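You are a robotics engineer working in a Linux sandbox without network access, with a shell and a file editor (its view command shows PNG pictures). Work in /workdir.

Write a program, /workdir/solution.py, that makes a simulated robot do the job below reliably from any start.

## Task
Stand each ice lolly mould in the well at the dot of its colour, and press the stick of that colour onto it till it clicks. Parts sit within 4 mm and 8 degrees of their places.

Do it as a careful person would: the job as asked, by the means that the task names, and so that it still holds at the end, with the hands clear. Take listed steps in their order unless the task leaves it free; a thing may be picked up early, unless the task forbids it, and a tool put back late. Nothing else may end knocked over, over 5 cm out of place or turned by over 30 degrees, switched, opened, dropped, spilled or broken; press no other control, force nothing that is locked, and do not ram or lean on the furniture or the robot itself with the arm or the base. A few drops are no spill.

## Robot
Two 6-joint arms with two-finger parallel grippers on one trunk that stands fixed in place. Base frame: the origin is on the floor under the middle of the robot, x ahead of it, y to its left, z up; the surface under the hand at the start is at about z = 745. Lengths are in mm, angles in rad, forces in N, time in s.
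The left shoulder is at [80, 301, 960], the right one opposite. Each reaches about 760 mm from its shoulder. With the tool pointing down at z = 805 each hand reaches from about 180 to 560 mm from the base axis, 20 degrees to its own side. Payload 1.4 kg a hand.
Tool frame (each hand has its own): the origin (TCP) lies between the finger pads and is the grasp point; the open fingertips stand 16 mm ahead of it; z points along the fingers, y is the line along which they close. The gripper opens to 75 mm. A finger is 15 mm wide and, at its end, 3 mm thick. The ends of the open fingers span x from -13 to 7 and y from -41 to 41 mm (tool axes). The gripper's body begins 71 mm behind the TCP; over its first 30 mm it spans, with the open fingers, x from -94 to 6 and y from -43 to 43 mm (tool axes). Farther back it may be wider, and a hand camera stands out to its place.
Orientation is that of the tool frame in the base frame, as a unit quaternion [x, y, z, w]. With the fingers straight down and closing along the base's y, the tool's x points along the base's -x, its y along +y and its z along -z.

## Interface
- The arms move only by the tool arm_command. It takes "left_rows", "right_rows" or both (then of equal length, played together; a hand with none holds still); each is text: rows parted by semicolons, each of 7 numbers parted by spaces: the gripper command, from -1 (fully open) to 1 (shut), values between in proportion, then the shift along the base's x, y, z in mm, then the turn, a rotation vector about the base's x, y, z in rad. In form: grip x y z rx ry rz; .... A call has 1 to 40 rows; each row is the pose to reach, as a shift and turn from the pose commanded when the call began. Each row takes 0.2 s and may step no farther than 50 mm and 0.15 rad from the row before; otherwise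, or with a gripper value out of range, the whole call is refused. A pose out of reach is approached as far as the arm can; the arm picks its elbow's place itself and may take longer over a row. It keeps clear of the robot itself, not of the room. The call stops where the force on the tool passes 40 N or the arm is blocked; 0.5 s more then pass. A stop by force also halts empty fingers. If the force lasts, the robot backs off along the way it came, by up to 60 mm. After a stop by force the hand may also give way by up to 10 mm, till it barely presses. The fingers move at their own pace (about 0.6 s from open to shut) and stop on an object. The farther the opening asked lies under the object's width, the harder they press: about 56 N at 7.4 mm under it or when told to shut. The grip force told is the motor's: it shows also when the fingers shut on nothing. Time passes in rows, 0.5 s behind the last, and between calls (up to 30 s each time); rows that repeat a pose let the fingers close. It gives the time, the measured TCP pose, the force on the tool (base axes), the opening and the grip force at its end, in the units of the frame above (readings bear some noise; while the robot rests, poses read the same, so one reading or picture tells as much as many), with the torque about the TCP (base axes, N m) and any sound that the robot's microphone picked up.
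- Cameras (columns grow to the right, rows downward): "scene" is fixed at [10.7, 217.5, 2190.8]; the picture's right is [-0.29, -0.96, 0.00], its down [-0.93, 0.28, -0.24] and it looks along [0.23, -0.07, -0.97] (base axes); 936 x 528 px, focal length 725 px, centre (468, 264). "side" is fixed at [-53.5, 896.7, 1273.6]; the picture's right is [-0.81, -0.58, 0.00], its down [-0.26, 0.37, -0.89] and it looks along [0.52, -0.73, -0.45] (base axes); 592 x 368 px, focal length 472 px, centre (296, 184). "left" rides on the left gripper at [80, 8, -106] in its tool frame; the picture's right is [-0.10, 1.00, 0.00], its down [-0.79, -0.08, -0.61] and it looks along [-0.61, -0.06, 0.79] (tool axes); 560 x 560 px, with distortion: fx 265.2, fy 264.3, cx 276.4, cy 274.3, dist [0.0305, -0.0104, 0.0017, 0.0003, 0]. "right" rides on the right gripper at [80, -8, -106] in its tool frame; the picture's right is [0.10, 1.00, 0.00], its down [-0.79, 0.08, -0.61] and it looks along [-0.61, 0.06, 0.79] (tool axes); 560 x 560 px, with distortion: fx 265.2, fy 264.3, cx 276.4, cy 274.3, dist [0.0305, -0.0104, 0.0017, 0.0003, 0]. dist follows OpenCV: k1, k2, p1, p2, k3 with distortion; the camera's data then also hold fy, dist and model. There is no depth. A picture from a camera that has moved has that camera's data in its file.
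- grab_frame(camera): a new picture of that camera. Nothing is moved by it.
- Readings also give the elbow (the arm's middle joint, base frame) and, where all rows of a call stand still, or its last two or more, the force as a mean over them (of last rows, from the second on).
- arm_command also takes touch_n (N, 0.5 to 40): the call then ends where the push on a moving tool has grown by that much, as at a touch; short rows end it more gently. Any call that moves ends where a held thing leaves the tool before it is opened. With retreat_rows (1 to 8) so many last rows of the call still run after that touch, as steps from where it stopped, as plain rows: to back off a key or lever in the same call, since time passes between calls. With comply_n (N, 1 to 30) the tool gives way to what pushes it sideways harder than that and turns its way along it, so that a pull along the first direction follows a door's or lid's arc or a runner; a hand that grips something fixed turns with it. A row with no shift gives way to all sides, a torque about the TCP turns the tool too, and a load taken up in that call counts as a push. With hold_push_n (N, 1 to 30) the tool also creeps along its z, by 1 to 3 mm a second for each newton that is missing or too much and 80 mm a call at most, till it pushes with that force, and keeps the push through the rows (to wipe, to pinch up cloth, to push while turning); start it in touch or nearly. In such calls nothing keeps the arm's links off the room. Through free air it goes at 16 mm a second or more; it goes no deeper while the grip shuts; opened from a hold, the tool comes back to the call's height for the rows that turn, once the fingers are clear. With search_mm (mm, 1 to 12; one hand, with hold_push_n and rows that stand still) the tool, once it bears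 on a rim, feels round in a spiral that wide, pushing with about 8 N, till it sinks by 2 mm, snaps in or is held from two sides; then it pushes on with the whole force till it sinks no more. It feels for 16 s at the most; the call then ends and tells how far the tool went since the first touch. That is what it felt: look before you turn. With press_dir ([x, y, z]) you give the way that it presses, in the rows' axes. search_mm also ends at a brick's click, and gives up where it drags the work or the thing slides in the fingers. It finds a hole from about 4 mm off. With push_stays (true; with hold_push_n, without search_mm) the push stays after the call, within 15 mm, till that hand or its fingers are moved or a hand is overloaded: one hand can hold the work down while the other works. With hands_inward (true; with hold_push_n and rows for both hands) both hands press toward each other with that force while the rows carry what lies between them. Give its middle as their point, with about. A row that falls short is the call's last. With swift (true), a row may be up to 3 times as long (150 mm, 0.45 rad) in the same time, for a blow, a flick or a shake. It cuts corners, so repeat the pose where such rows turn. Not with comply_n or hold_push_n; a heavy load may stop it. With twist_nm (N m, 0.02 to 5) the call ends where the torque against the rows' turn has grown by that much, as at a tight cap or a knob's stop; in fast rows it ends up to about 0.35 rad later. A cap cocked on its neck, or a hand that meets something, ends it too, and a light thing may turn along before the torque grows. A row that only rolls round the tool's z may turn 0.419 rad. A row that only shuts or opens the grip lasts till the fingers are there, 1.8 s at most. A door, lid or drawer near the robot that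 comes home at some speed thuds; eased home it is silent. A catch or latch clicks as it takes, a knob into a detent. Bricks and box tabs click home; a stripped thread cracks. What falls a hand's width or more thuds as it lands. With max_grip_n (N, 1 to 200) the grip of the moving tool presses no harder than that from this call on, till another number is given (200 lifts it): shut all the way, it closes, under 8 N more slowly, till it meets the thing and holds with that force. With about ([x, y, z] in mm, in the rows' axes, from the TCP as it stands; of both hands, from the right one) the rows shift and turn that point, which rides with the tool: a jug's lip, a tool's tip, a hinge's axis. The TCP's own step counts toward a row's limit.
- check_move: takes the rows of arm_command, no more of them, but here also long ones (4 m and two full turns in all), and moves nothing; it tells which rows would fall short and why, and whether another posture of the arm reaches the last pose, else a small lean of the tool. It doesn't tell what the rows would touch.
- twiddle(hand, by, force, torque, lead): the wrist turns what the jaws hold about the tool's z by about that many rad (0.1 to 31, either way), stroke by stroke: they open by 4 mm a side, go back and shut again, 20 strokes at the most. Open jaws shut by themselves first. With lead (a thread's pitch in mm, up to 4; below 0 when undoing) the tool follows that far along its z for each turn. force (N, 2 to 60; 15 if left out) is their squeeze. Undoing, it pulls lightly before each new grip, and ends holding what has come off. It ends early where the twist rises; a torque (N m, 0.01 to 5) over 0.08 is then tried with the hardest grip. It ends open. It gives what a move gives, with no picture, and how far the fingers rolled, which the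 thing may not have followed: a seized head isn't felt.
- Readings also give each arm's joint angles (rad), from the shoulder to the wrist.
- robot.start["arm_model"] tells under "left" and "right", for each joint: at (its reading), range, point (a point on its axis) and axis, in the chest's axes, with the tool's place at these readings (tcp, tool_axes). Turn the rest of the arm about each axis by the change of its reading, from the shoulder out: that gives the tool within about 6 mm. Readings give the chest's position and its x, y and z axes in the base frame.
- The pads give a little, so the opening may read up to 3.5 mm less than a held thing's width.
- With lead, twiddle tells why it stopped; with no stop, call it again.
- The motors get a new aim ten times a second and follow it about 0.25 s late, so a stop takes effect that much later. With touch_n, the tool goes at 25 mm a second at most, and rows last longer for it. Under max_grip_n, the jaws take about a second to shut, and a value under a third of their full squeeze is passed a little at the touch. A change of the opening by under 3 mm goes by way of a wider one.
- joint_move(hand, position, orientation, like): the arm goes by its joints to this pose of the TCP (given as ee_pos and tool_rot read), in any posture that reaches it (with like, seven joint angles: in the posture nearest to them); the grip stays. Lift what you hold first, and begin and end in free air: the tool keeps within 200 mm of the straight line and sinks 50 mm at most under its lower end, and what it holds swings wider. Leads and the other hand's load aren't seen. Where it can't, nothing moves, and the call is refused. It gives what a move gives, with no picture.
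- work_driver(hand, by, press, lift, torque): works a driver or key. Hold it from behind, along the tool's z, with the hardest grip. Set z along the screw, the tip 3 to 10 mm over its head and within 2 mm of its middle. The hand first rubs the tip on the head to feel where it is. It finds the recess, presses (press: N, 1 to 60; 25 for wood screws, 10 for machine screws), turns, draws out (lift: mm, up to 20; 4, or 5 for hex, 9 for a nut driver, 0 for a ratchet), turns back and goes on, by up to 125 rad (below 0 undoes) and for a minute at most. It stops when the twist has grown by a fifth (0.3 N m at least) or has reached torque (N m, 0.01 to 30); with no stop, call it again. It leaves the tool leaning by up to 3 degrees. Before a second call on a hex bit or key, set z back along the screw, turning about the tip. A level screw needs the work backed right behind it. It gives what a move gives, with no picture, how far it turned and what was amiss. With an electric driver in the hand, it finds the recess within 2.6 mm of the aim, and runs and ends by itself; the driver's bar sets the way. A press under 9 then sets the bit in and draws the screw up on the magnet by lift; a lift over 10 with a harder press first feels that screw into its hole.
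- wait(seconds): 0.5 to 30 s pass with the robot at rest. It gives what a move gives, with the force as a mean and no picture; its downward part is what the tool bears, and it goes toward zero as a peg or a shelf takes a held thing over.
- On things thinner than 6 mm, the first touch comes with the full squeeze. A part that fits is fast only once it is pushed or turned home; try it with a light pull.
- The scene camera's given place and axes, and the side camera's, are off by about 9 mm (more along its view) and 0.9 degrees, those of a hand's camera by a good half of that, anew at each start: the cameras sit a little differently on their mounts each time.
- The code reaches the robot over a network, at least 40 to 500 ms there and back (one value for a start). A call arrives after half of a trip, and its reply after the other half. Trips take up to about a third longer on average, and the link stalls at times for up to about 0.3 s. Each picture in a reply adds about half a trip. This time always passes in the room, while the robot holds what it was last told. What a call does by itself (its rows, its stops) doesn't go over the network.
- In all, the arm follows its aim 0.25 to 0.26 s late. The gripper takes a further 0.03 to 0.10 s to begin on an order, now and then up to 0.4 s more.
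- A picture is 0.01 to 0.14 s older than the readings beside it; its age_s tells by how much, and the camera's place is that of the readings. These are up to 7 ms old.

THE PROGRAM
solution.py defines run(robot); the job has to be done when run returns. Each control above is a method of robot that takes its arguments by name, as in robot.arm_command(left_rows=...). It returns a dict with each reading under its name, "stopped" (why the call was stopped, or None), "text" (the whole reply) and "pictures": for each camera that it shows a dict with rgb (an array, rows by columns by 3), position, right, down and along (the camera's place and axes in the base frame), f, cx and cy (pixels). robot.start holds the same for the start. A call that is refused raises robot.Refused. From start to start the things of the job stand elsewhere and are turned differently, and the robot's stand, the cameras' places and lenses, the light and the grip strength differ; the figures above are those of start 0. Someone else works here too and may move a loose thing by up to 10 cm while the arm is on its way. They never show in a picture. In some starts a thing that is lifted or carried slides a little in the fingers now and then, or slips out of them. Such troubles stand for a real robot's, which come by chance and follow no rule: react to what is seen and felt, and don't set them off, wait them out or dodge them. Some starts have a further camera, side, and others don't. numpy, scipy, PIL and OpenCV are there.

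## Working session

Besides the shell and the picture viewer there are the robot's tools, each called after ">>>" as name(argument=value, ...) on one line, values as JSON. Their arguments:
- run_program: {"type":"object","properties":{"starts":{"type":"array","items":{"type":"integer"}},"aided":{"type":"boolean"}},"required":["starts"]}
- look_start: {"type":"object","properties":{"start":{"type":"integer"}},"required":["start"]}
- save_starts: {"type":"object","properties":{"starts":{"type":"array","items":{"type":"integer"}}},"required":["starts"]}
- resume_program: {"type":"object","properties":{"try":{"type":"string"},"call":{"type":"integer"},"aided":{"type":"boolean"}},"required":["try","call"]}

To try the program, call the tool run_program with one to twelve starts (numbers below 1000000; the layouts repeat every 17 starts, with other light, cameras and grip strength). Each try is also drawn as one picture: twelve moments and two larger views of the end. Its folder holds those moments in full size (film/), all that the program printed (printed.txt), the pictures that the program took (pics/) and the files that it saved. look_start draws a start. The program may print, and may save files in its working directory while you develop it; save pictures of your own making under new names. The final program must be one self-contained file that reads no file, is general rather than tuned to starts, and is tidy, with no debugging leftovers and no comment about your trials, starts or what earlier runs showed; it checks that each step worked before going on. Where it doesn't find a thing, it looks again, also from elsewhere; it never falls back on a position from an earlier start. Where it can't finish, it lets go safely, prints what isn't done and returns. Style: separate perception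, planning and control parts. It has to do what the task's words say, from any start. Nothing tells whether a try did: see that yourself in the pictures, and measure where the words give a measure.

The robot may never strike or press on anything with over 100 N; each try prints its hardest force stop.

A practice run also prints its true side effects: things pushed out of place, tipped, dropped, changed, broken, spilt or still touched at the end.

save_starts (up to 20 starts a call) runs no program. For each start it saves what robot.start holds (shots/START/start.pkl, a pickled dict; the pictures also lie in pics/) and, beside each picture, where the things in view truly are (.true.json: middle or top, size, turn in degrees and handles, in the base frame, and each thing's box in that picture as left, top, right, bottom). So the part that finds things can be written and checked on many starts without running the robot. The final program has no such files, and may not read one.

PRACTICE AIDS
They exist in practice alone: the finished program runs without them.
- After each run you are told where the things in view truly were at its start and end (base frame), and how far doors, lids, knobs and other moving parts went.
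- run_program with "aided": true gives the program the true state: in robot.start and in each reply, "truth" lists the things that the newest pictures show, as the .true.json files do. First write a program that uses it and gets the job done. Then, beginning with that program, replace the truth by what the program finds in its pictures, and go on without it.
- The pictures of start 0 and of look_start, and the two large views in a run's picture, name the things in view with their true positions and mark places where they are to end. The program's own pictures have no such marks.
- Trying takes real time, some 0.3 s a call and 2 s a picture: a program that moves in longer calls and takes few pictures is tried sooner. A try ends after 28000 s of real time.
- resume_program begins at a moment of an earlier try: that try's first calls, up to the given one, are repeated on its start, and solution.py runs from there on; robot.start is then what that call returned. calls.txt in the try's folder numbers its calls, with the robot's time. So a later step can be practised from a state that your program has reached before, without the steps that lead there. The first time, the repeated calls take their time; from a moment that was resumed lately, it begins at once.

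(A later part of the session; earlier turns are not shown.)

```bash
cd /workdir; cat src/a_geometry.py src/dims.py src/b_shapes.py
```

```text
"""Fills an ice lolly stand: each mould into its well, each stick pressed onto its mould.

Parts of the program: geometry, shapes, perception, planning, control, the job.
Lengths are in mm, angles in rad, poses are 4x4 matrices in the base frame.
"""
import itertools
from functools import cached_property, lru_cache

import cv2
import numpy as np
from scipy.spatial import ConvexHull
from scipy.spatial.transform import Rotation

# ======================================================================================
# Geometry: poses and the kinematics of the arms
# ======================================================================================

HANDS = ("left", "right")
SIDE = {"left": 1.0, "right": -1.0}
OTHER = {"left": "right", "right": "left"}
UP = np.array([0.0, 0.0, 1.0])
POINT_DOWN = np.diag([-1.0, 1.0, -1.0])
JOINT_AXES = (2, 1, 1, 1, 0, 2)
JOINT_LOW = np.array([-2.58, -1.535, -1.535, -3.106, -1.535, -2.059])
JOINT_HIGH = np.array([2.58, 2.059, 1.483, -0.035, 1.535, 2.059])
UPPER_ARM, FOREARM = 264.0, float(np.hypot(245, 60))
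rad = np.radians


def unit(v):
    return v / (np.linalg.norm(v, axis=-1, keepdims=True) + 1e-12)


def ramp(x, zero, one):
    return np.clip((x - zero) / (one - zero), 0, 1)


def pose(R=np.eye(3), p=(0, 0, 0)):
    R, p = np.asarray(R), np.asarray(p, float)
    T = np.zeros(np.broadcast_shapes(R.shape[:-2], p.shape[:-1]) + (4, 4))
    T[..., :3, :3], T[..., :3, 3], T[..., 3, 3] = R, p, 1
    return T


def shift(x=0.0, y=0.0, z=0.0):
    return pose(p=(x, y, z))


def turn(axis, angle):
    """Pose that turns about coordinate axis 0, 1 or 2; the angle may be an array."""
    angle = np.asarray(angle, float)
    T = np.zeros(angle.shape + (4, 4))
    i, j = (axis + 1) % 3, (axis + 2) % 3
    T[..., axis, axis] = T[..., 3, 3] = 1
    T[..., i, i] = T[..., j, j] = np.cos(angle)
    T[..., j, i] = np.sin(angle)
    T[..., i, j] = -T[..., j, i]
    return T


def inv(T):
    R = np.swapaxes(T[..., :3, :3], -1, -2)
    return pose(R, -(R @ T[..., :3, 3:])[..., 0])


def carry(T, points):
    """Points (n, 3) moved by a pose, or by each of an array of poses."""
    return points @ np.swapaxes(T[..., :3, :3], -1, -2) + T[..., None, :3, 3]


def from_vector(v):
    """Pose from six numbers: a shift and a rotation vector."""
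    return pose(cv2.Rodrigues(np.array(v[3:], float))[0], v[:3])


def to_vector(T):
    return np.concatenate([T[..., :3, 3], Rotation.from_matrix(T[..., :3, :3]).as_rotvec()], -1)


def adjoint(T):
    """Matrix that rewrites a small motion given in the frame T in T's parent frame."""
    R, A = T[:3, :3], np.zeros((6, 6))
    A[:3, :3] = A[3:, 3:] = R
    A[:3, 3:] = np.cross(T[:3, 3], R, axisb=0, axisc=0)
    return A


def apart(A, B):
    """Distance and angle between two poses."""
    v = to_vector(inv(A) @ B)
    return np.linalg.norm(v[..., :3], axis=-1), np.linalg.norm(v[..., 3:], axis=-1)


def tool_pose(p, yaw=0.0, tilt=0.0):
    """Tool at p that points down, leaning by tilt toward the direction yaw."""
    return pose(p=p) @ turn(2, yaw) @ turn(1, -np.asarray(tilt)) @ pose(POINT_DOWN)


def joints_from_reading(hand, q):
    s = SIDE[hand]
    return np.array([-s * q[0], q[1], q[3] - np.pi / 2, q[4] - np.pi / 2, s * (q[5] - np.pi / 2), s * q[6]])


def joints_to_reading(hand, a):
    s = SIDE[hand]
    return [-s * a[0], a[1], 0.0, a[2] + np.pi / 2, a[3] + np.pi / 2, s * a[4] + np.pi / 2, s * a[5]]


def link_frames(hand, a):
    """Frames of the six links and of the tool."""
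    offsets = ((60, 300 * SIDE[hand], 960), (20, 0, 0), (0, 0, UPPER_ARM), (245, 0, 60), (0, 0, -74), (0, 0, -35.3))
    T, frames = np.eye(4), []
    for j, offset in enumerate(offsets):
        step = turn(JOINT_AXES[j], a[..., j])
        step[..., :3, 3] = offset
        T = T @ step
        frames.append(T)
    return frames + [T @ pose(POINT_DOWN, (-44, 0, -131))]


def forward(hand, a):
    return link_frames(hand, np.asarray(a, float))[-1]


def inverse(hand, T):
    """Joint angles for tool poses, and the room left to the arm's limits (below 0: out of reach)."""
    R = T[..., :3, :3]
    wrist = T[..., :3, 3] + R @ np.array([-44, 0, -166.3]) - np.array([60, 300 * SIDE[hand], 960])
    yaw = np.arctan2(wrist[..., 1], wrist[..., 0])
    M = turn(2, -yaw)[..., :3, :3] @ R @ POINT_DOWN
    swing = -np.arcsin(np.clip(M[..., 1, 2], -1, 1))
    pitch = np.arctan2(M[..., 0, 2], M[..., 2, 2])
    roll = np.arctan2(M[..., 1, 0], M[..., 1, 1])
    x = np.hypot(wrist[..., 0], wrist[..., 1]) - 20 + 74 * np.sin(pitch)
    z = wrist[..., 2] + 74 * np.cos(pitch)
    span = np.hypot(x, z)
    bend = np.arccos(np.clip((span ** 2 - UPPER_ARM ** 2 - FOREARM ** 2) / (2 * UPPER_ARM * FOREARM), -1, 1))
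    shoulder = np.arctan2(x, z) - np.arctan2(FOREARM * np.sin(bend), UPPER_ARM + FOREARM * np.cos(bend))
    elbow = bend - np.arctan2(245, 60)
    a = np.stack([yaw, shoulder, elbow, pitch - shoulder - elbow, swing, roll], -1)
    room = np.minimum(a - JOINT_LOW, JOINT_HIGH - a).min(-1)
    return a, np.minimum(room, (UPPER_ARM + FOREARM - span) / 100)


def tool_jacobian(hand, a):
    """Small motion of the tool, in its own frame, for a turn of each joint."""
    frames = link_frames(hand, a)
    back = inv(frames[-1])
    return np.stack([adjoint(back @ F)[:, 3 + k] for F, k in zip(frames, JOINT_AXES)], 1)
MOULD = dict(x=27.0, y=41.0, r=7.6, height=72.0, foot_x=19.5, foot_y=33.5, foot_r=6.0, wall=2.4)
STICK = dict(x=29.0, y=43.0, r=7.5, flange=2.5, plug_x=22.0, plug_y=36.0, plug_r=5.0, plug=8.0, chamfer=1.5,
             blade_x=3.0, blade_y=10.0, blade=56.0, point=4.0, point_y=5.0,
             grip_x=9.0, grip_y=22.0, neck_y=20.0, grip_r=3.5, grip=32.0, ear_r=3.3, ear_y=8.5, ear_z=31.7)
STAND = dict(x=248.0, y=83.7, r=17.3, base=5.6, plate=10.0, height=36.0, pitch=46.1, well_x=31.5, well_y=45.6, well_r=11.8,
             wall=3.8, dot_y=-31.6, dot_r=6.6)
TRAY = dict(x=190.0, y=220.0, r=18.0, rim=10.0, flare=1.0)
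RACK = dict(x=190.0, y=220.0, r=18.0, rim=10.0, flare=1.0, row=50.0, deck=45.0, front=76.0, back=76.0, height=60.0, hole_r=7.0)
LEAFLET = dict(x=420.0, y=193.0, height=265.0)
# ======================================================================================
# Shapes: the things of the job and the gripper, each a set of convex blocks
# ======================================================================================

COLOURS = ("red", "orange", "yellow", "green", "blue")
TABLE_Z = 745.0
#DIMS


def rounded(width, depth, radius, z, x=0.0, y=0.0, steps=4):
    """Outline of a rounded rectangle at height z, counter-clockwise."""
    arcs = []
    for k, (sx, sy) in enumerate(((1, 1), (-1, 1), (-1, -1), (1, -1))):
        a = (k + np.linspace(0, 1, steps)) * np.pi / 2
        arcs.append(np.c_[x + sx * (width / 2 - radius) + radius * np.cos(a),
                          y + sy * (depth / 2 - radius) + radius * np.sin(a), np.full(steps, z)])
    return np.vstack(arcs)


def circle(radius, x, y, z):
    a = np.arange(16) * np.pi / 8
    return np.c_[x + radius * np.cos(a), y + radius * np.sin(a), np.full(16, z)]


def box(xs, ys, zs):
    return np.array(list(itertools.product(xs, ys, zs)), float)


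def points_along(a, b, spacing):
    n = max(1, round(np.linalg.norm(b - a) / spacing))
    return a + (b - a) * ((np.arange(n) + 0.5) / n)[:, None]


class Block:
    """Convex hull of some corners, with its face planes and its edges."""

    def __init__(self, *corners):
        corners = np.vstack(corners)
        hull = ConvexHull(corners)
        self.corners = corners[hull.vertices]
        self.centre = (corners.min(0) + corners.max(0)) / 2
        self.radius = np.linalg.norm(corners - self.centre, axis=1).max()
        _, first, face = np.unique(hull.equations.round(4) + 0.0, axis=0, return_index=True, return_inverse=True)
        self.planes = hull.equations[first]
        self.edges = []
        for i, (simplex, neighbours) in enumerate(zip(hull.simplices, hull.neighbors)):
            for k, j in enumerate(neighbours):
                if j > i and face[i] != face[j]:
                    a, b = corners[np.delete(simplex, k)]
                    self.edges.append((a, b, hull.equations[i, :3], hull.equations[j, :3]))


class Shape:
    """Blocks, with points on the edges that a picture can show.

    A block's outline counts where nothing of the same shape lies behind it. A loop is a line
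    on a face that looks up: (corners, feature, +1 if the feature is inside else -1).
    """

    def __init__(self, blocks, feature, spacing, loops=(), outlined=None):
        self.blocks, self.feature = blocks, feature
        self.corners = np.vstack([b.corners for b in blocks])
        self.centre = (self.corners.min(0) + self.corners.max(0)) / 2
        self.radius = np.linalg.norm(self.corners - self.centre, axis=1).max()
        rows, features = [], []
        for block in blocks if outlined is None else outlined:
            index = blocks.index(block) if block in blocks else len(blocks)
            for a, b, n1, n2 in block.edges:
                for p in points_along(a, b, spacing):
                    rows.append([*p, *unit(b - a), *n1, *n2, *unit(n1 + n2), index])
                    features.append(feature)
        for corners, loop_feature, sense in loops:
            for a, b in zip(corners, np.roll(corners, -1, 0)):
                along = unit(b - a)
                for p in points_along(a, b, spacing):
                    rows.append([*p, *along, *UP, *UP, *(sense * np.cross(along, UP)), -1])
                    features.append(loop_feature)
        rows = np.array(rows).reshape(-1, 16)
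        self.points, self.tangents, self.face1, self.face2, self.outward = np.split(rows[:, :15], 5, 1)
        self.owner, self.features = rows[:, 15].astype(int), np.array(features)


def make_mould(d):
    blocks = [Block(rounded(d["foot_x"], d["foot_y"], d["foot_r"], 0), rounded(d["x"], d["y"], d["r"], d["height"]))]
    mouth = rounded(d["x"] - 2 * d["wall"], d["y"] - 2 * d["wall"], d["r"] - d["wall"], d["height"])
    return Shape(blocks, "own", 2.0, [(mouth, "light", -1)])


def make_stick(d):
    """The origin is the middle of the flange's underside; z runs toward the handle."""
    ball = np.array([v for v in itertools.product((-1, 0, 1), repeat=3) if 0 < np.abs(v).sum() < 3], float)
    blocks = [
        Block(rounded(d["x"], d["y"], d["r"], 0), rounded(d["x"], d["y"], d["r"], d["flange"])),
        Block(rounded(d["plug_x"], d["plug_y"], d["plug_r"], 0),
              rounded(d["plug_x"], d["plug_y"], d["plug_r"], d["chamfer"] - d["plug"]),
              rounded(d["plug_x"] - 2 * d["chamfer"], d["plug_y"] - 2 * d["chamfer"], d["plug_r"] - d["chamfer"], -d["plug"])),
        Block(rounded(d["blade_x"], d["blade_y"], 1.2, -d["plug"], steps=3),
              rounded(d["blade_x"], d["blade_y"], 1.2, d["point"] - d["blade"], steps=3),
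              rounded(d["blade_x"] - 1, d["point_y"], 0.7, -d["blade"], steps=3)),
        Block(rounded(d["grip_x"], d["neck_y"], d["grip_r"], d["flange"], steps=3),
              rounded(d["grip_x"], d["grip_y"], d["grip_r"], d["grip"] - 2, steps=3),
              rounded(d["grip_x"] - 3, d["grip_y"] - 3, d["grip_r"] - 1.5, d["grip"], steps=3))]
    blocks += [Block(unit(ball) * d["ear_r"] + (0, s * d["ear_y"], d["ear_z"])) for s in (-1, 1)]
    return Shape(blocks, "own", 2.0)


def make_stand(d):
    blocks = [Block(rounded(d["x"], d["y"], d["r"], d["base"]), rounded(d["x"], d["y"], d["r"], d["plate"]))]
    loops = []
    for k in range(5):
        x = (k - 2) * d["pitch"]
        top = rounded(d["well_x"], d["well_y"], d["well_r"], d["height"], x)
        blocks.append(Block(rounded(d["well_x"], d["well_y"], d["well_r"], d["plate"], x), top))
        mouth = rounded(d["well_x"] - 2 * d["wall"], d["well_y"] - 2 * d["wall"], d["well_r"] - d["wall"], d["height"], x)
        loops += [(top, "light", 1), (mouth, "light", -1), (circle(d["dot_r"], x, d["dot_y"], d["plate"] + 0.3), "pale", -1)]
    return Shape(blocks, "pale", 4.0, loops, outlined=blocks[:1])


def tray_blocks(d):
    """The hull of a tray, and the blocks of its floor and rim."""
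    def outline(inset, z, steps=4):
        return rounded(d["x"] - 2 * inset, d["y"] - 2 * inset, d["r"] - inset, z, steps=steps)

    blocks = [Block(outline(5, 0), outline(5, 4))]
    rim = outline(3, 0, 3)
    for a, b in zip(rim, np.roll(rim, -1, 0)):
        across = 1.5 * np.cross(unit(b - a), UP)
        blocks.append(Block([p + s * across + z * UP for p in (a, b) for s in (-1, 1) for z in (3, d["rim"])]))
    return Block(outline(0, d["rim"]), outline(d["flare"], 1)), blocks


def make_tray(d):
    hull, blocks = tray_blocks(d)
    return Shape(blocks, "teal", 6.0, outlined=[hull])


def make_rack(d):
    """A tray with two bridges, whose holes hold sticks upright."""
    hull, blocks = tray_blocks(d)
    loops = []
    for y, half, holes in ((-d["row"], d["front"], (-50, 0, 50)), (d["row"], d["back"], (-25, 25))):
        ys = (y - d["deck"] / 2, y + d["deck"] / 2)
        blocks.append(Block(box((-half, half), ys, (d["height"] - 3, d["height"]))))
        blocks += [Block(box((s * half, s * (half - 3)), ys, (4, d["height"] - 3))) for s in (-1, 1)]
        loops.append((box((-half, half), ys, [d["height"]])[[0, 2, 3, 1]], "light", 1))
        loops += [(circle(d["hole_r"], x, y, d["height"]), "light", -1) for x in holes]
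    return Shape(blocks, "pale", 5.0, loops, outlined=[hull])


def make_leaflet(d):
    """A board that leans back on a prop; the origin is under its lower edge."""
    half = d["x"] / 2
    return Shape([Block(box((-half, half), [0], (0, 2)), box((-half, half), [d["y"]], (0, d["height"])))], "pale", 10.0, outlined=[])


MOULD_SHAPE, STICK_SHAPE, STAND_SHAPE = make_mould(MOULD), make_stick(STICK), make_stand(STAND)
TRAY_SHAPE, RACK_SHAPE, LEAFLET_SHAPE = make_tray(TRAY), make_rack(RACK), make_leaflet(LEAFLET)

# Sections through a finger: height along the tool's z, least x, inner face's set-back, thickness.
FINGER = ((16, -5, 0, 2.5), (0, -18, 0, 5), (-12, -29, 0, 6.5), (-32, -50, 0.8, 14), (-52, -94, 1.5, 22), (-64, -94, 1.5, 25))
FINGER_FRONT = 6.5


@lru_cache(None)
def finger_shape(sign):
    """The finger on one side of the tool's y, when shut."""
    sections = [box((x, FINGER_FRONT), (sign * back, sign * thick), [z]) for z, x, back, thick in FINGER]
    return Shape([Block(a, b) for a, b in zip(sections, sections[1:])], "dark", 3.0)


def rod(a, b, radius):
    axis = unit(np.subtract(b, a))
    u = unit(np.cross(axis, (0.3, 0.9, 0.1)))
    ring = circle(radius, 0, 0, 0)[::2, :2] @ np.array([u, np.cross(axis, u)])
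    return Block(ring + a, ring + b)


PALM_SHAPE = Shape([Block(box((-94, 8), (-52, 52), (-84, -60))), rod((-44, 0, -84), (-44, 0, -195), 31)], "dark", 10.0, outlined=[])
```

```bash
cd /workdir; cat src/c_vision.py
```

```text
# ======================================================================================
# Perception: pictures, and fitting shapes to them
# ======================================================================================

HUE_RANGES = {"red": (-22, -12, 12, 17), "orange": (13, 18, 31, 37), "yellow": (35, 40, 60, 70),
              "green": (62, 75, 135, 150), "teal": (150, 160, 185, 193), "blue": (188, 196, 230, 245)}


class View:
    """A picture, freed of distortion, with maps that tell how much each pixel shows a feature."""

    def __init__(self, camera, picture):
        self.camera, self.rgb = camera, picture["rgb"]
        self.focal = np.array([picture["f"], picture.get("fy", picture["f"])])
        self.middle = np.array([picture["cx"], picture["cy"]]) - 0.5
        if "dist" in picture:
            K = np.array([[self.focal[0], 0, self.middle[0]], [0, self.focal[1], self.middle[1]], [0, 0, 1]])
            maps = cv2.initUndistortRectifyMap(K, np.array(picture["dist"], float), None, K, self.rgb.shape[1::-1], cv2.CV_32FC1)
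            self.rgb = cv2.remap(self.rgb, *maps, cv2.INTER_CUBIC, borderMode=cv2.BORDER_REPLICATE)
        axes = np.stack([picture["right"], picture["down"], picture["along"]], 1)
        self.pose = pose(Rotation.from_matrix(axes).as_matrix(), picture["position"])
        self.size = np.array(self.rgb.shape[1::-1])
        self.robot = []
        self.maps = {}

    def project(self, points):
        """Pixels and depths of base frame points."""
        X = (points - self.pose[:3, 3]) @ self.pose[:3, :3]
        return X[..., :2] / np.maximum(X[..., 2:], 1) * self.focal + self.middle, X[..., 2]

    def shows(self, points, border=3):
        pixels, depth = self.project(points)
        return (depth > 20) & (pixels >= border).all(-1) & (pixels <= self.size - 1 - border).all(-1)

    def rays(self, pixels):
        flat = (np.asarray(pixels, float) - self.middle) / self.focal
        return np.concatenate([flat, np.ones_like(flat[..., :1])], -1) @ self.pose[:3, :3].T

    def at_height(self, pixels, z):
        rays = self.rays(pixels)
        return self.pose[:3, 3] + rays * (z - self.pose[2, 3]) / np.minimum(rays[..., 2:], -1e-3)

    def scale(self, point):
        """Pixels for each mm at that point."""
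        return self.focal[0] / max(self.project(point)[1], 30)

    @cached_property
    def smooth(self):
        return cv2.GaussianBlur(self.rgb.astype(np.float32), (0, 0), 0.6)

    @cached_property
    def hsv(self):
        hue, saturation, value = cv2.split(cv2.cvtColor(self.smooth, cv2.COLOR_RGB2HSV))
        return (hue + 60) % 360 - 60, saturation, value

    @cached_property
    def wood(self):
        """The table's hue, and for each pixel the saturation that the table has at its brightness."""
        hue, saturation, value = (c[::3, ::3].ravel() for c in self.hsv)
        wooden = (hue > 24) & (hue < 42) & (saturation > 0.25) & (saturation < 0.8) & (value > 60)
        level, tint = 1.0, 32.0
        usual = lambda v: np.interp(v, (0, 60, 110, 160, 210, 255), (0.9, 0.82, 0.7, 0.55, 0.43, 0.32))
        if wooden.mean() > 0.04:
            tint = float(np.median(hue[wooden]))
            level = float(np.clip(np.median(saturation[wooden] / usual(value[wooden])), 0.75, 1.3))
        table = np.minimum(level * usual(np.arange(256)), 0.88).astype(np.float32)
        return tint, table[self.hsv[2].astype(np.uint8)]

    def feature(self, name):
        if name not in self.maps:
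            self.maps[name] = self.compute(name).astype(np.float32)
        return self.maps[name]

    def compute(self, name):
        hue, saturation, value = self.hsv
        if name == "light":
            return 2.0 * np.log(self.smooth @ np.float32([0.3, 0.5, 0.2]) + 30)
        if name == "dark":
            return ramp(value, 150, 40) * ramp(saturation * value, 55, 25)
        tint, wood = self.wood
        if name == "pale":
            return ramp(saturation / wood, 0.95, 0.4) * ramp(value, 35, 70)
        a, b, c, d = HUE_RANGES[name]
        if name in ("orange", "yellow"):
            off = hue - tint + 32
            beyond = (saturation - wood) / (1 - wood)
            lean = np.clip((32 - off) / 16 if name == "orange" else (off - 36) / 14, -0.3, 0.5)
            return ramp(off, a, b) * ramp(off, d, c) * ramp(beyond + lean, 0.25, 0.7) * ramp(value, 25, 50)
        strong = ramp(saturation, 0.35, 0.55) if name == "red" else ramp(saturation, 0.2, 0.4)
        return ramp(hue, a, b) * ramp(hue, d, c) * strong * ramp(saturation * value, 10, 24)


def sample(image, pixels):
    pixels = pixels.astype(np.float32)
    return cv2.remap(image, pixels[..., 0], pixels[..., 1], cv2.INTER_LINEAR, borderMode=cv2.BORDER_REPLICATE)


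def crossings(shape, eye, points, grow=0.0):
    """Where the ray from the eye (0) through each point (1) enters each block; inf if it misses."""
    entry = np.full((len(points), len(shape.blocks)), np.inf)
    rays = points - eye
    ways = unit(rays)
    for k, block in enumerate(shape.blocks):
        to_block = block.centre - eye
        near = np.flatnonzero(to_block @ to_block - (ways @ to_block) ** 2 < (block.radius + 2 * abs(grow)) ** 2)
        if len(near):
            speed = rays[near] @ block.planes[:, :3].T
            t = (grow - block.planes[:, :3] @ eye - block.planes[:, 3]) / np.where(np.abs(speed) < 1e-9, 1e-9, speed)
            first, last = np.where(speed < 0, t, -np.inf).max(1), np.where(speed < 0, np.inf, t).min(1)
            entry[near, k] = np.where((first < last) & (last > 0), first, np.inf)
    return entry


def hidden(view, points, bodies):
    """Which points lie behind one of the bodies (shape, pose, margin) or behind the robot."""
    covered = np.zeros(len(points), bool)
    eye = view.pose[:3, 3]
    ways = unit(points - eye)
    for shape, T, margin in [*bodies, *view.robot]:
        to_body = T[:3, :3] @ shape.centre + T[:3, 3] - eye
        near = ~covered & (to_body @ to_body - (ways @ to_body) ** 2 < (shape.radius + 2 * margin) ** 2)
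        if near.any():
            back = inv(T)
            local_eye, local = carry(back, eye[None])[0], carry(back, points[near])
            reach = 1 - (3 * margin + 1) / np.linalg.norm(local - local_eye, axis=1)
            covered[near] = crossings(shape, local_eye, local, margin).min(1) < reach
    return covered


class Edges:
    """The edge points of a shape that a view should show, and the edges found near them."""

    CHOICES = 3

    def __init__(self, view, shape, T, colour, bodies):
        self.view = view
        eye = carry(inv(T), view.pose[None, :3, 3])[0]
        sight = unit(eye - shape.points)
        facing1, facing2 = (sight * shape.face1).sum(1), (sight * shape.face2).sum(1)
        keep = np.where(shape.owner < 0, facing1 > 0.15, facing1 * facing2 < 0)
        keep &= view.shows(carry(T, shape.points)) & (np.abs((sight * shape.tangents).sum(1)) < 0.97)
        index = np.flatnonzero(keep)
        owner = shape.owner[index]
        outside = shape.points[index] + np.where(owner < 0, 0, 0.4)[:, None] * shape.outward[index]
        entry = crossings(shape, eye, outside, -0.05)
        entry[owner[:, None] == np.arange(len(shape.blocks))] = np.inf
        index = index[entry.min(1) > np.where(owner < 0, 0.998, 1e9)]
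        index = index[~hidden(view, carry(T, shape.points[index]), bodies)]
        self.index, self.points = index, shape.points[index]
        self.features = np.where(shape.features[index] == "own", colour or "", shape.features[index])
        pixels = view.project(carry(T, self.points))[0]
        along = view.project(carry(T, self.points + 0.1 * shape.tangents[index]))[0] - pixels
        out = view.project(carry(T, self.points + 0.1 * shape.outward[index]))[0] - pixels
        normals = unit(along[:, ::-1] * (1, -1))
        self.normals = normals * np.where((normals * out).sum(1) < 0, -1, 1)[:, None]
        self.pixels = pixels

    def search(self, reach):
        """Finds for each point the strongest drops of its feature along the outward normal."""
        n = len(self.points)
        steps = np.arange(-reach - 1.5, reach + 1.6, 0.5)
        lines = self.pixels[:, None] + steps[:, None] * self.normals[:, None]
        profile = np.zeros((n, len(steps)), np.float32)
        for name in np.unique(self.features):
            rows = self.features == name
            profile[rows] = sample(self.view.feature(name), lines[rows])
        drop = profile[:, :-4] - profile[:, 4:]
        peak = np.where((drop[:, 1:-1] >= drop[:, :-2]) & (drop[:, 1:-1] > drop[:, 2:]), drop[:, 1:-1], 0)
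        best = np.argsort(-peak, 1)[:, :self.CHOICES]
        rows = np.arange(n)[:, None]
        before, at, after = (drop[rows, best + k] for k in range(3))
        self.offsets = steps[best + 3] + 0.25 * (before - after) / np.minimum(before - 2 * at + after, -1e-6)
        self.strength = ramp(peak[rows, best], 0.08, 0.35)
        self.offsets[self.strength == 0] = 0

    def sharpen(self):
        """Moves each edge found to where the colour itself is halfway between its two sides."""
        steps = np.arange(-3, 3.1, 0.5)
        lines = self.pixels[:, None, None] + (self.offsets[..., None] + steps)[..., None] * self.normals[:, None, None]
        colour = sample(self.view.smooth, lines.reshape(len(lines), -1, 2)).reshape(len(lines), -1, len(steps), 3)
        contrast = colour[:, :, 2] - colour[:, :, -3]
        slope = ((colour[:, :, :-2] - colour[:, :, 2:]) * unit(contrast)[:, :, None]).sum(-1)
        weight = np.maximum(slope - 0.4 * slope.max(-1, keepdims=True), 0) * np.exp(-(steps[1:-1] / 2.5) ** 2)
        self.offsets = self.offsets + (weight * steps[1:-1]).sum(-1) / (weight.sum(-1) + 1e-6)

    def equations(self, T, tolerance):
        """Slopes by a small motion of the shape, misses in pixels, and weights."""
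        view = self.view
        relative = inv(view.pose) @ T
        X = carry(relative, self.points)
        flat = X[:, :2] / X[:, 2:]
        moved = ((flat * view.focal + view.middle - self.pixels) * self.normals).sum(1)
        misses = self.offsets - moved[:, None]
        weights = self.strength / (1 + (misses / tolerance) ** 2) ** 2
        rows, choice = np.arange(len(X)), weights.argmax(1)
        pull = self.normals * view.focal / X[:, 2:]
        slope = np.c_[pull, -(pull * flat).sum(1)] @ relative[:3, :3]
        return np.c_[slope, np.cross(self.points, slope)], misses[rows, choice], weights[rows, choice]


class Fit:
    """A shape's pose drawn onto the edges in some views, starting from T and held by a prior.

    Blur and glare make a thing look a little thicker or thinner, so each kind of edge may swell.
    """

    SWELL = 0.35

    def __init__(self, views, shape, T, covariance, colour=None, bodies=(), reaches=(10, 5, 3), prior=None):
        self.pose, self.support, self.count = T, 0.0, 0
        self.information, self.pull = np.zeros((6, 6)), np.zeros(6)
        prior, stiffness = T if prior is None else prior, np.linalg.inv(covariance)
        for reach in reaches:
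            self.edges = [e for e in (Edges(v, shape, self.pose, colour, bodies) for v in views) if len(e.points) > 3]
            if not self.edges:
                return
            for edges in self.edges:
                edges.search(reach)
                if reach <= 3:
                    edges.sharpen()
            shading = np.concatenate([e.features == "light" for e in self.edges])
            for tolerance in (reach, 0.7 * reach, 0.5 * reach, 0.4 * reach):
                J, miss, weight = (np.concatenate(x) for x in zip(*(e.equations(self.pose, tolerance) for e in self.edges)))
                weight = weight / (max(1.0, 0.25 * reach) ** 2 * (0.5 + weight.sum() / 150))
                J = np.c_[J, shading, ~shading]
                H, g = J.T @ (J * weight[:, None]), J.T @ (miss * weight)
                swell = H[:6, 6:] / (np.diag(H)[6:] + self.SWELL ** -2)
                self.information, self.pull = H[:6, :6] - swell @ H[6:, :6], g[:6] - swell @ g[6:]
                step = np.linalg.solve(self.information + stiffness, self.pull + stiffness @ to_vector(inv(self.pose) @ prior))
                self.pose = self.pose @ from_vector(step)
                self.pull = self.pull - self.information @ step
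        weights = np.concatenate([e.equations(self.pose, 2.5)[2] for e in self.edges])
        self.support, self.count = float(weights.mean()), len(weights)
        self.covariance = np.linalg.inv(self.information + stiffness)


def spread(mm, degrees):
    """Covariance of a pose from its deviations; each may be one number or three."""
    return np.diag(np.concatenate([np.broadcast_to(mm, 3), rad(np.broadcast_to(degrees, 3))]) ** 2.0)


def paint(canvas, outlines):
    """Fills the convex hull of each set of pixels."""
    for pixels in outlines:
        hull = cv2.convexHull(np.clip(pixels * 16, -1e6, 1e6).astype(np.int32))
        cv2.fillConvexPoly(canvas, hull, 1, cv2.LINE_8, 4)
    return canvas


def footprint(view, bodies):
    """Mask of the pixels that the bodies cover."""
    canvas = np.zeros(view.size[::-1], np.uint8)
    for shape, T, _ in bodies:
        seen = (view.project(carry(T, block.corners)) for block in shape.blocks)
        paint(canvas, [pixels for pixels, depth in seen if depth.min() > 10])
    return canvas


class Overlap:
    """How well a shape at a pose covers the pixels of its colour; areas are in square mm."""

    def __init__(self, view, shape, T, colour, bodies, twins):
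        centre = carry(T, shape.centre[None])[0]
        middle, depth = view.project(centre)
        self.hit = self.miss = self.stray = 0.0
        if depth < 40:
            return
        cell = max(1.0, 1.5 * view.scale(centre))
        corners = view.project(carry(T, shape.corners))[0]
        low = np.maximum(corners.min(0) - 14 * cell, 0)
        high = np.minimum(corners.max(0) + 14 * cell, view.size - 1)
        if (high - low < 2 * cell).any():
            return
        grid = np.stack(np.meshgrid(*(np.arange(a, b, cell) for a, b in zip(low, high))), -1)
        coloured = sample(view.feature(colour), grid)
        canvas = np.zeros(coloured.shape, np.uint8)
        paint(canvas, [(view.project(carry(T, b.corners))[0] - low) / cell for b in shape.blocks])
        eye = view.pose[:3, 3]
        rays = view.rays(grid[canvas > 0])
        local = carry(inv(T), np.vstack([eye, eye + rays]))
        entry = crossings(shape, local[0], local[1:]).min(1)
        on = np.isfinite(entry)
        visible = ~hidden(view, eye + rays[on] * entry[on, None], bodies)
        inside = coloured[canvas > 0][on]
        near = cv2.dilate(canvas, np.ones((3, 3), np.uint8)) > 0
        for twin, twin_pose, _ in twins:
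            other = paint(np.zeros_like(canvas), [(view.project(carry(twin_pose, b.corners))[0] - low) / cell for b in twin.blocks])
            near |= cv2.dilate(other, np.ones((5, 5), np.uint8)) > 0
        area = (cell / view.scale(centre)) ** 2
        self.hit = area * float((inside * np.where(visible, 1, 0.6)).sum())
        self.miss = area * float(ramp(inside[visible], 0.6, 0).sum())
        self.stray = area * float(ramp(coloured[~near], 0.4, 1).sum())

    @property
    def filled(self):
        return self.hit / (self.hit + self.miss + 1)

    @property
    def share(self):
        return self.hit / (self.hit + self.miss + self.stray + 1)


def patches(view, colour, excluded):
    """Middles of the patches of a colour, largest first, as pixels."""
    mask = ((view.feature(colour) > 0.5) & (excluded == 0)).astype(np.uint8)
    _, _, stats, middles = cv2.connectedComponentsWithStats(cv2.morphologyEx(mask, cv2.MORPH_CLOSE, np.ones((3, 3), np.uint8)))
    found = []
    for area, middle in zip(stats[1:, cv2.CC_STAT_AREA], middles[1:]):
        point = view.at_height(middle, TABLE_Z + 25)
        if 130 < point[0] < 900 and abs(point[1]) < 900 and area / view.scale(point) ** 2 > 35:
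            found.append((area / view.scale(point) ** 2, middle))
    return [middle for _, middle in sorted(found, key=lambda f: -f[0])]


def match_outlines(view, shape, rests, pixel, weights, count):
    """The best poses for a shape near a pixel, out of resting poses that may slide sideways."""
    heights = carry(rests, shape.centre[None])[:, 0, 2]
    anchors = np.array([view.at_height(pixel, z) for z in heights])
    poses = rests.copy()
    poses[:, :2, 3] += anchors[:, :2] - carry(rests, shape.centre[None])[:, 0, :2]
    cell = max(1.0, 2.0 * view.scale(anchors[0]))
    blocks = [(view.project(carry(poses, b.corners))[0] - pixel) / cell for b in shape.blocks if b.radius > 7]
    half = int(min(max(np.abs(b).max() for b in blocks) + 1, 60))
    slide = int(42 * view.scale(anchors[0]) / cell)
    steps = np.arange(-half - slide, half + slide + 1) * cell
    grid = (np.stack(np.meshgrid(steps, steps), -1) + pixel).astype(np.float32)
    field = cv2.remap(weights, grid[..., 0], grid[..., 1], cv2.INTER_LINEAR, borderValue=-0.2)
    scores = []
    for k in range(len(poses)):
        template = paint(np.zeros((2 * half + 1,) * 2, np.float32), [b[k] + half for b in blocks])
        _, score, _, place = cv2.minMaxLoc(cv2.matchTemplate(field, template, cv2.TM_CCORR))
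        poses[k, :3, 3] += view.at_height(pixel + (np.array(place) - slide) * cell, heights[k]) - anchors[k]
        scores.append(score)
    chosen = []
    for k in np.argsort(scores)[::-1]:
        if all(abs(poses[k, :3, 2] @ T[:3, 2]) < 0.93 or poses[k, :3, 2] @ T[:3, 2] < 0 or abs(poses[k, :3, 0] @ T[:3, 0]) < 0.85 for T in chosen):
            chosen.append(poses[k])
            if len(chosen) == count:
                break
    return chosen


def resting_poses(shape, attitudes):
    """Poses at the origin for each (tilt, roll, height of the lowest point) and every 15 degrees of yaw."""
    poses = []
    for tilt, roll, lowest in attitudes:
        T = turn(1, rad(tilt)) @ turn(2, rad(roll))
        T[2, 3] = TABLE_Z + lowest - carry(T, shape.corners)[:, 2].min()
        poses.append(turn(2, rad(np.arange(0, 360 if tilt % 180 else 180, 15))) @ T)
    return np.concatenate(poses)


def scan_table(view, feature, inside, outside, yaws, count, xs=(260, 760), ys=(-620, 720), step=12):
    """The best poses on the table at which one set of points shows a feature and another doesn't."""
    image = cv2.blur(view.feature(feature), (3, 3))
    places = np.stack(np.meshgrid(np.arange(*xs, step), np.arange(*ys, step), [TABLE_Z]), -1).reshape(-1, 3)
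    scores = []
    for yaw in yaws:
        pixels = view.project(places[:, None] + carry(turn(2, yaw), np.vstack([inside, outside])))[0].astype(np.float32)
        values = cv2.remap(image, pixels[..., 0], pixels[..., 1], cv2.INTER_LINEAR, borderValue=0.45)
        scores.append(values[:, :len(inside)].mean(1) - values[:, len(inside):].mean(1))
    scores, found = np.array(scores), []
    for _ in range(count):
        i, j = np.unravel_index(scores.argmax(), scores.shape)
        found.append((pose(p=places[j]) @ turn(2, yaws[i]), float(scores[i, j])))
        scores[np.ix_(np.abs(np.sin(yaws - yaws[i])) < 0.4, np.linalg.norm(places - places[j], axis=1) < 45)] = -1
    return found
```

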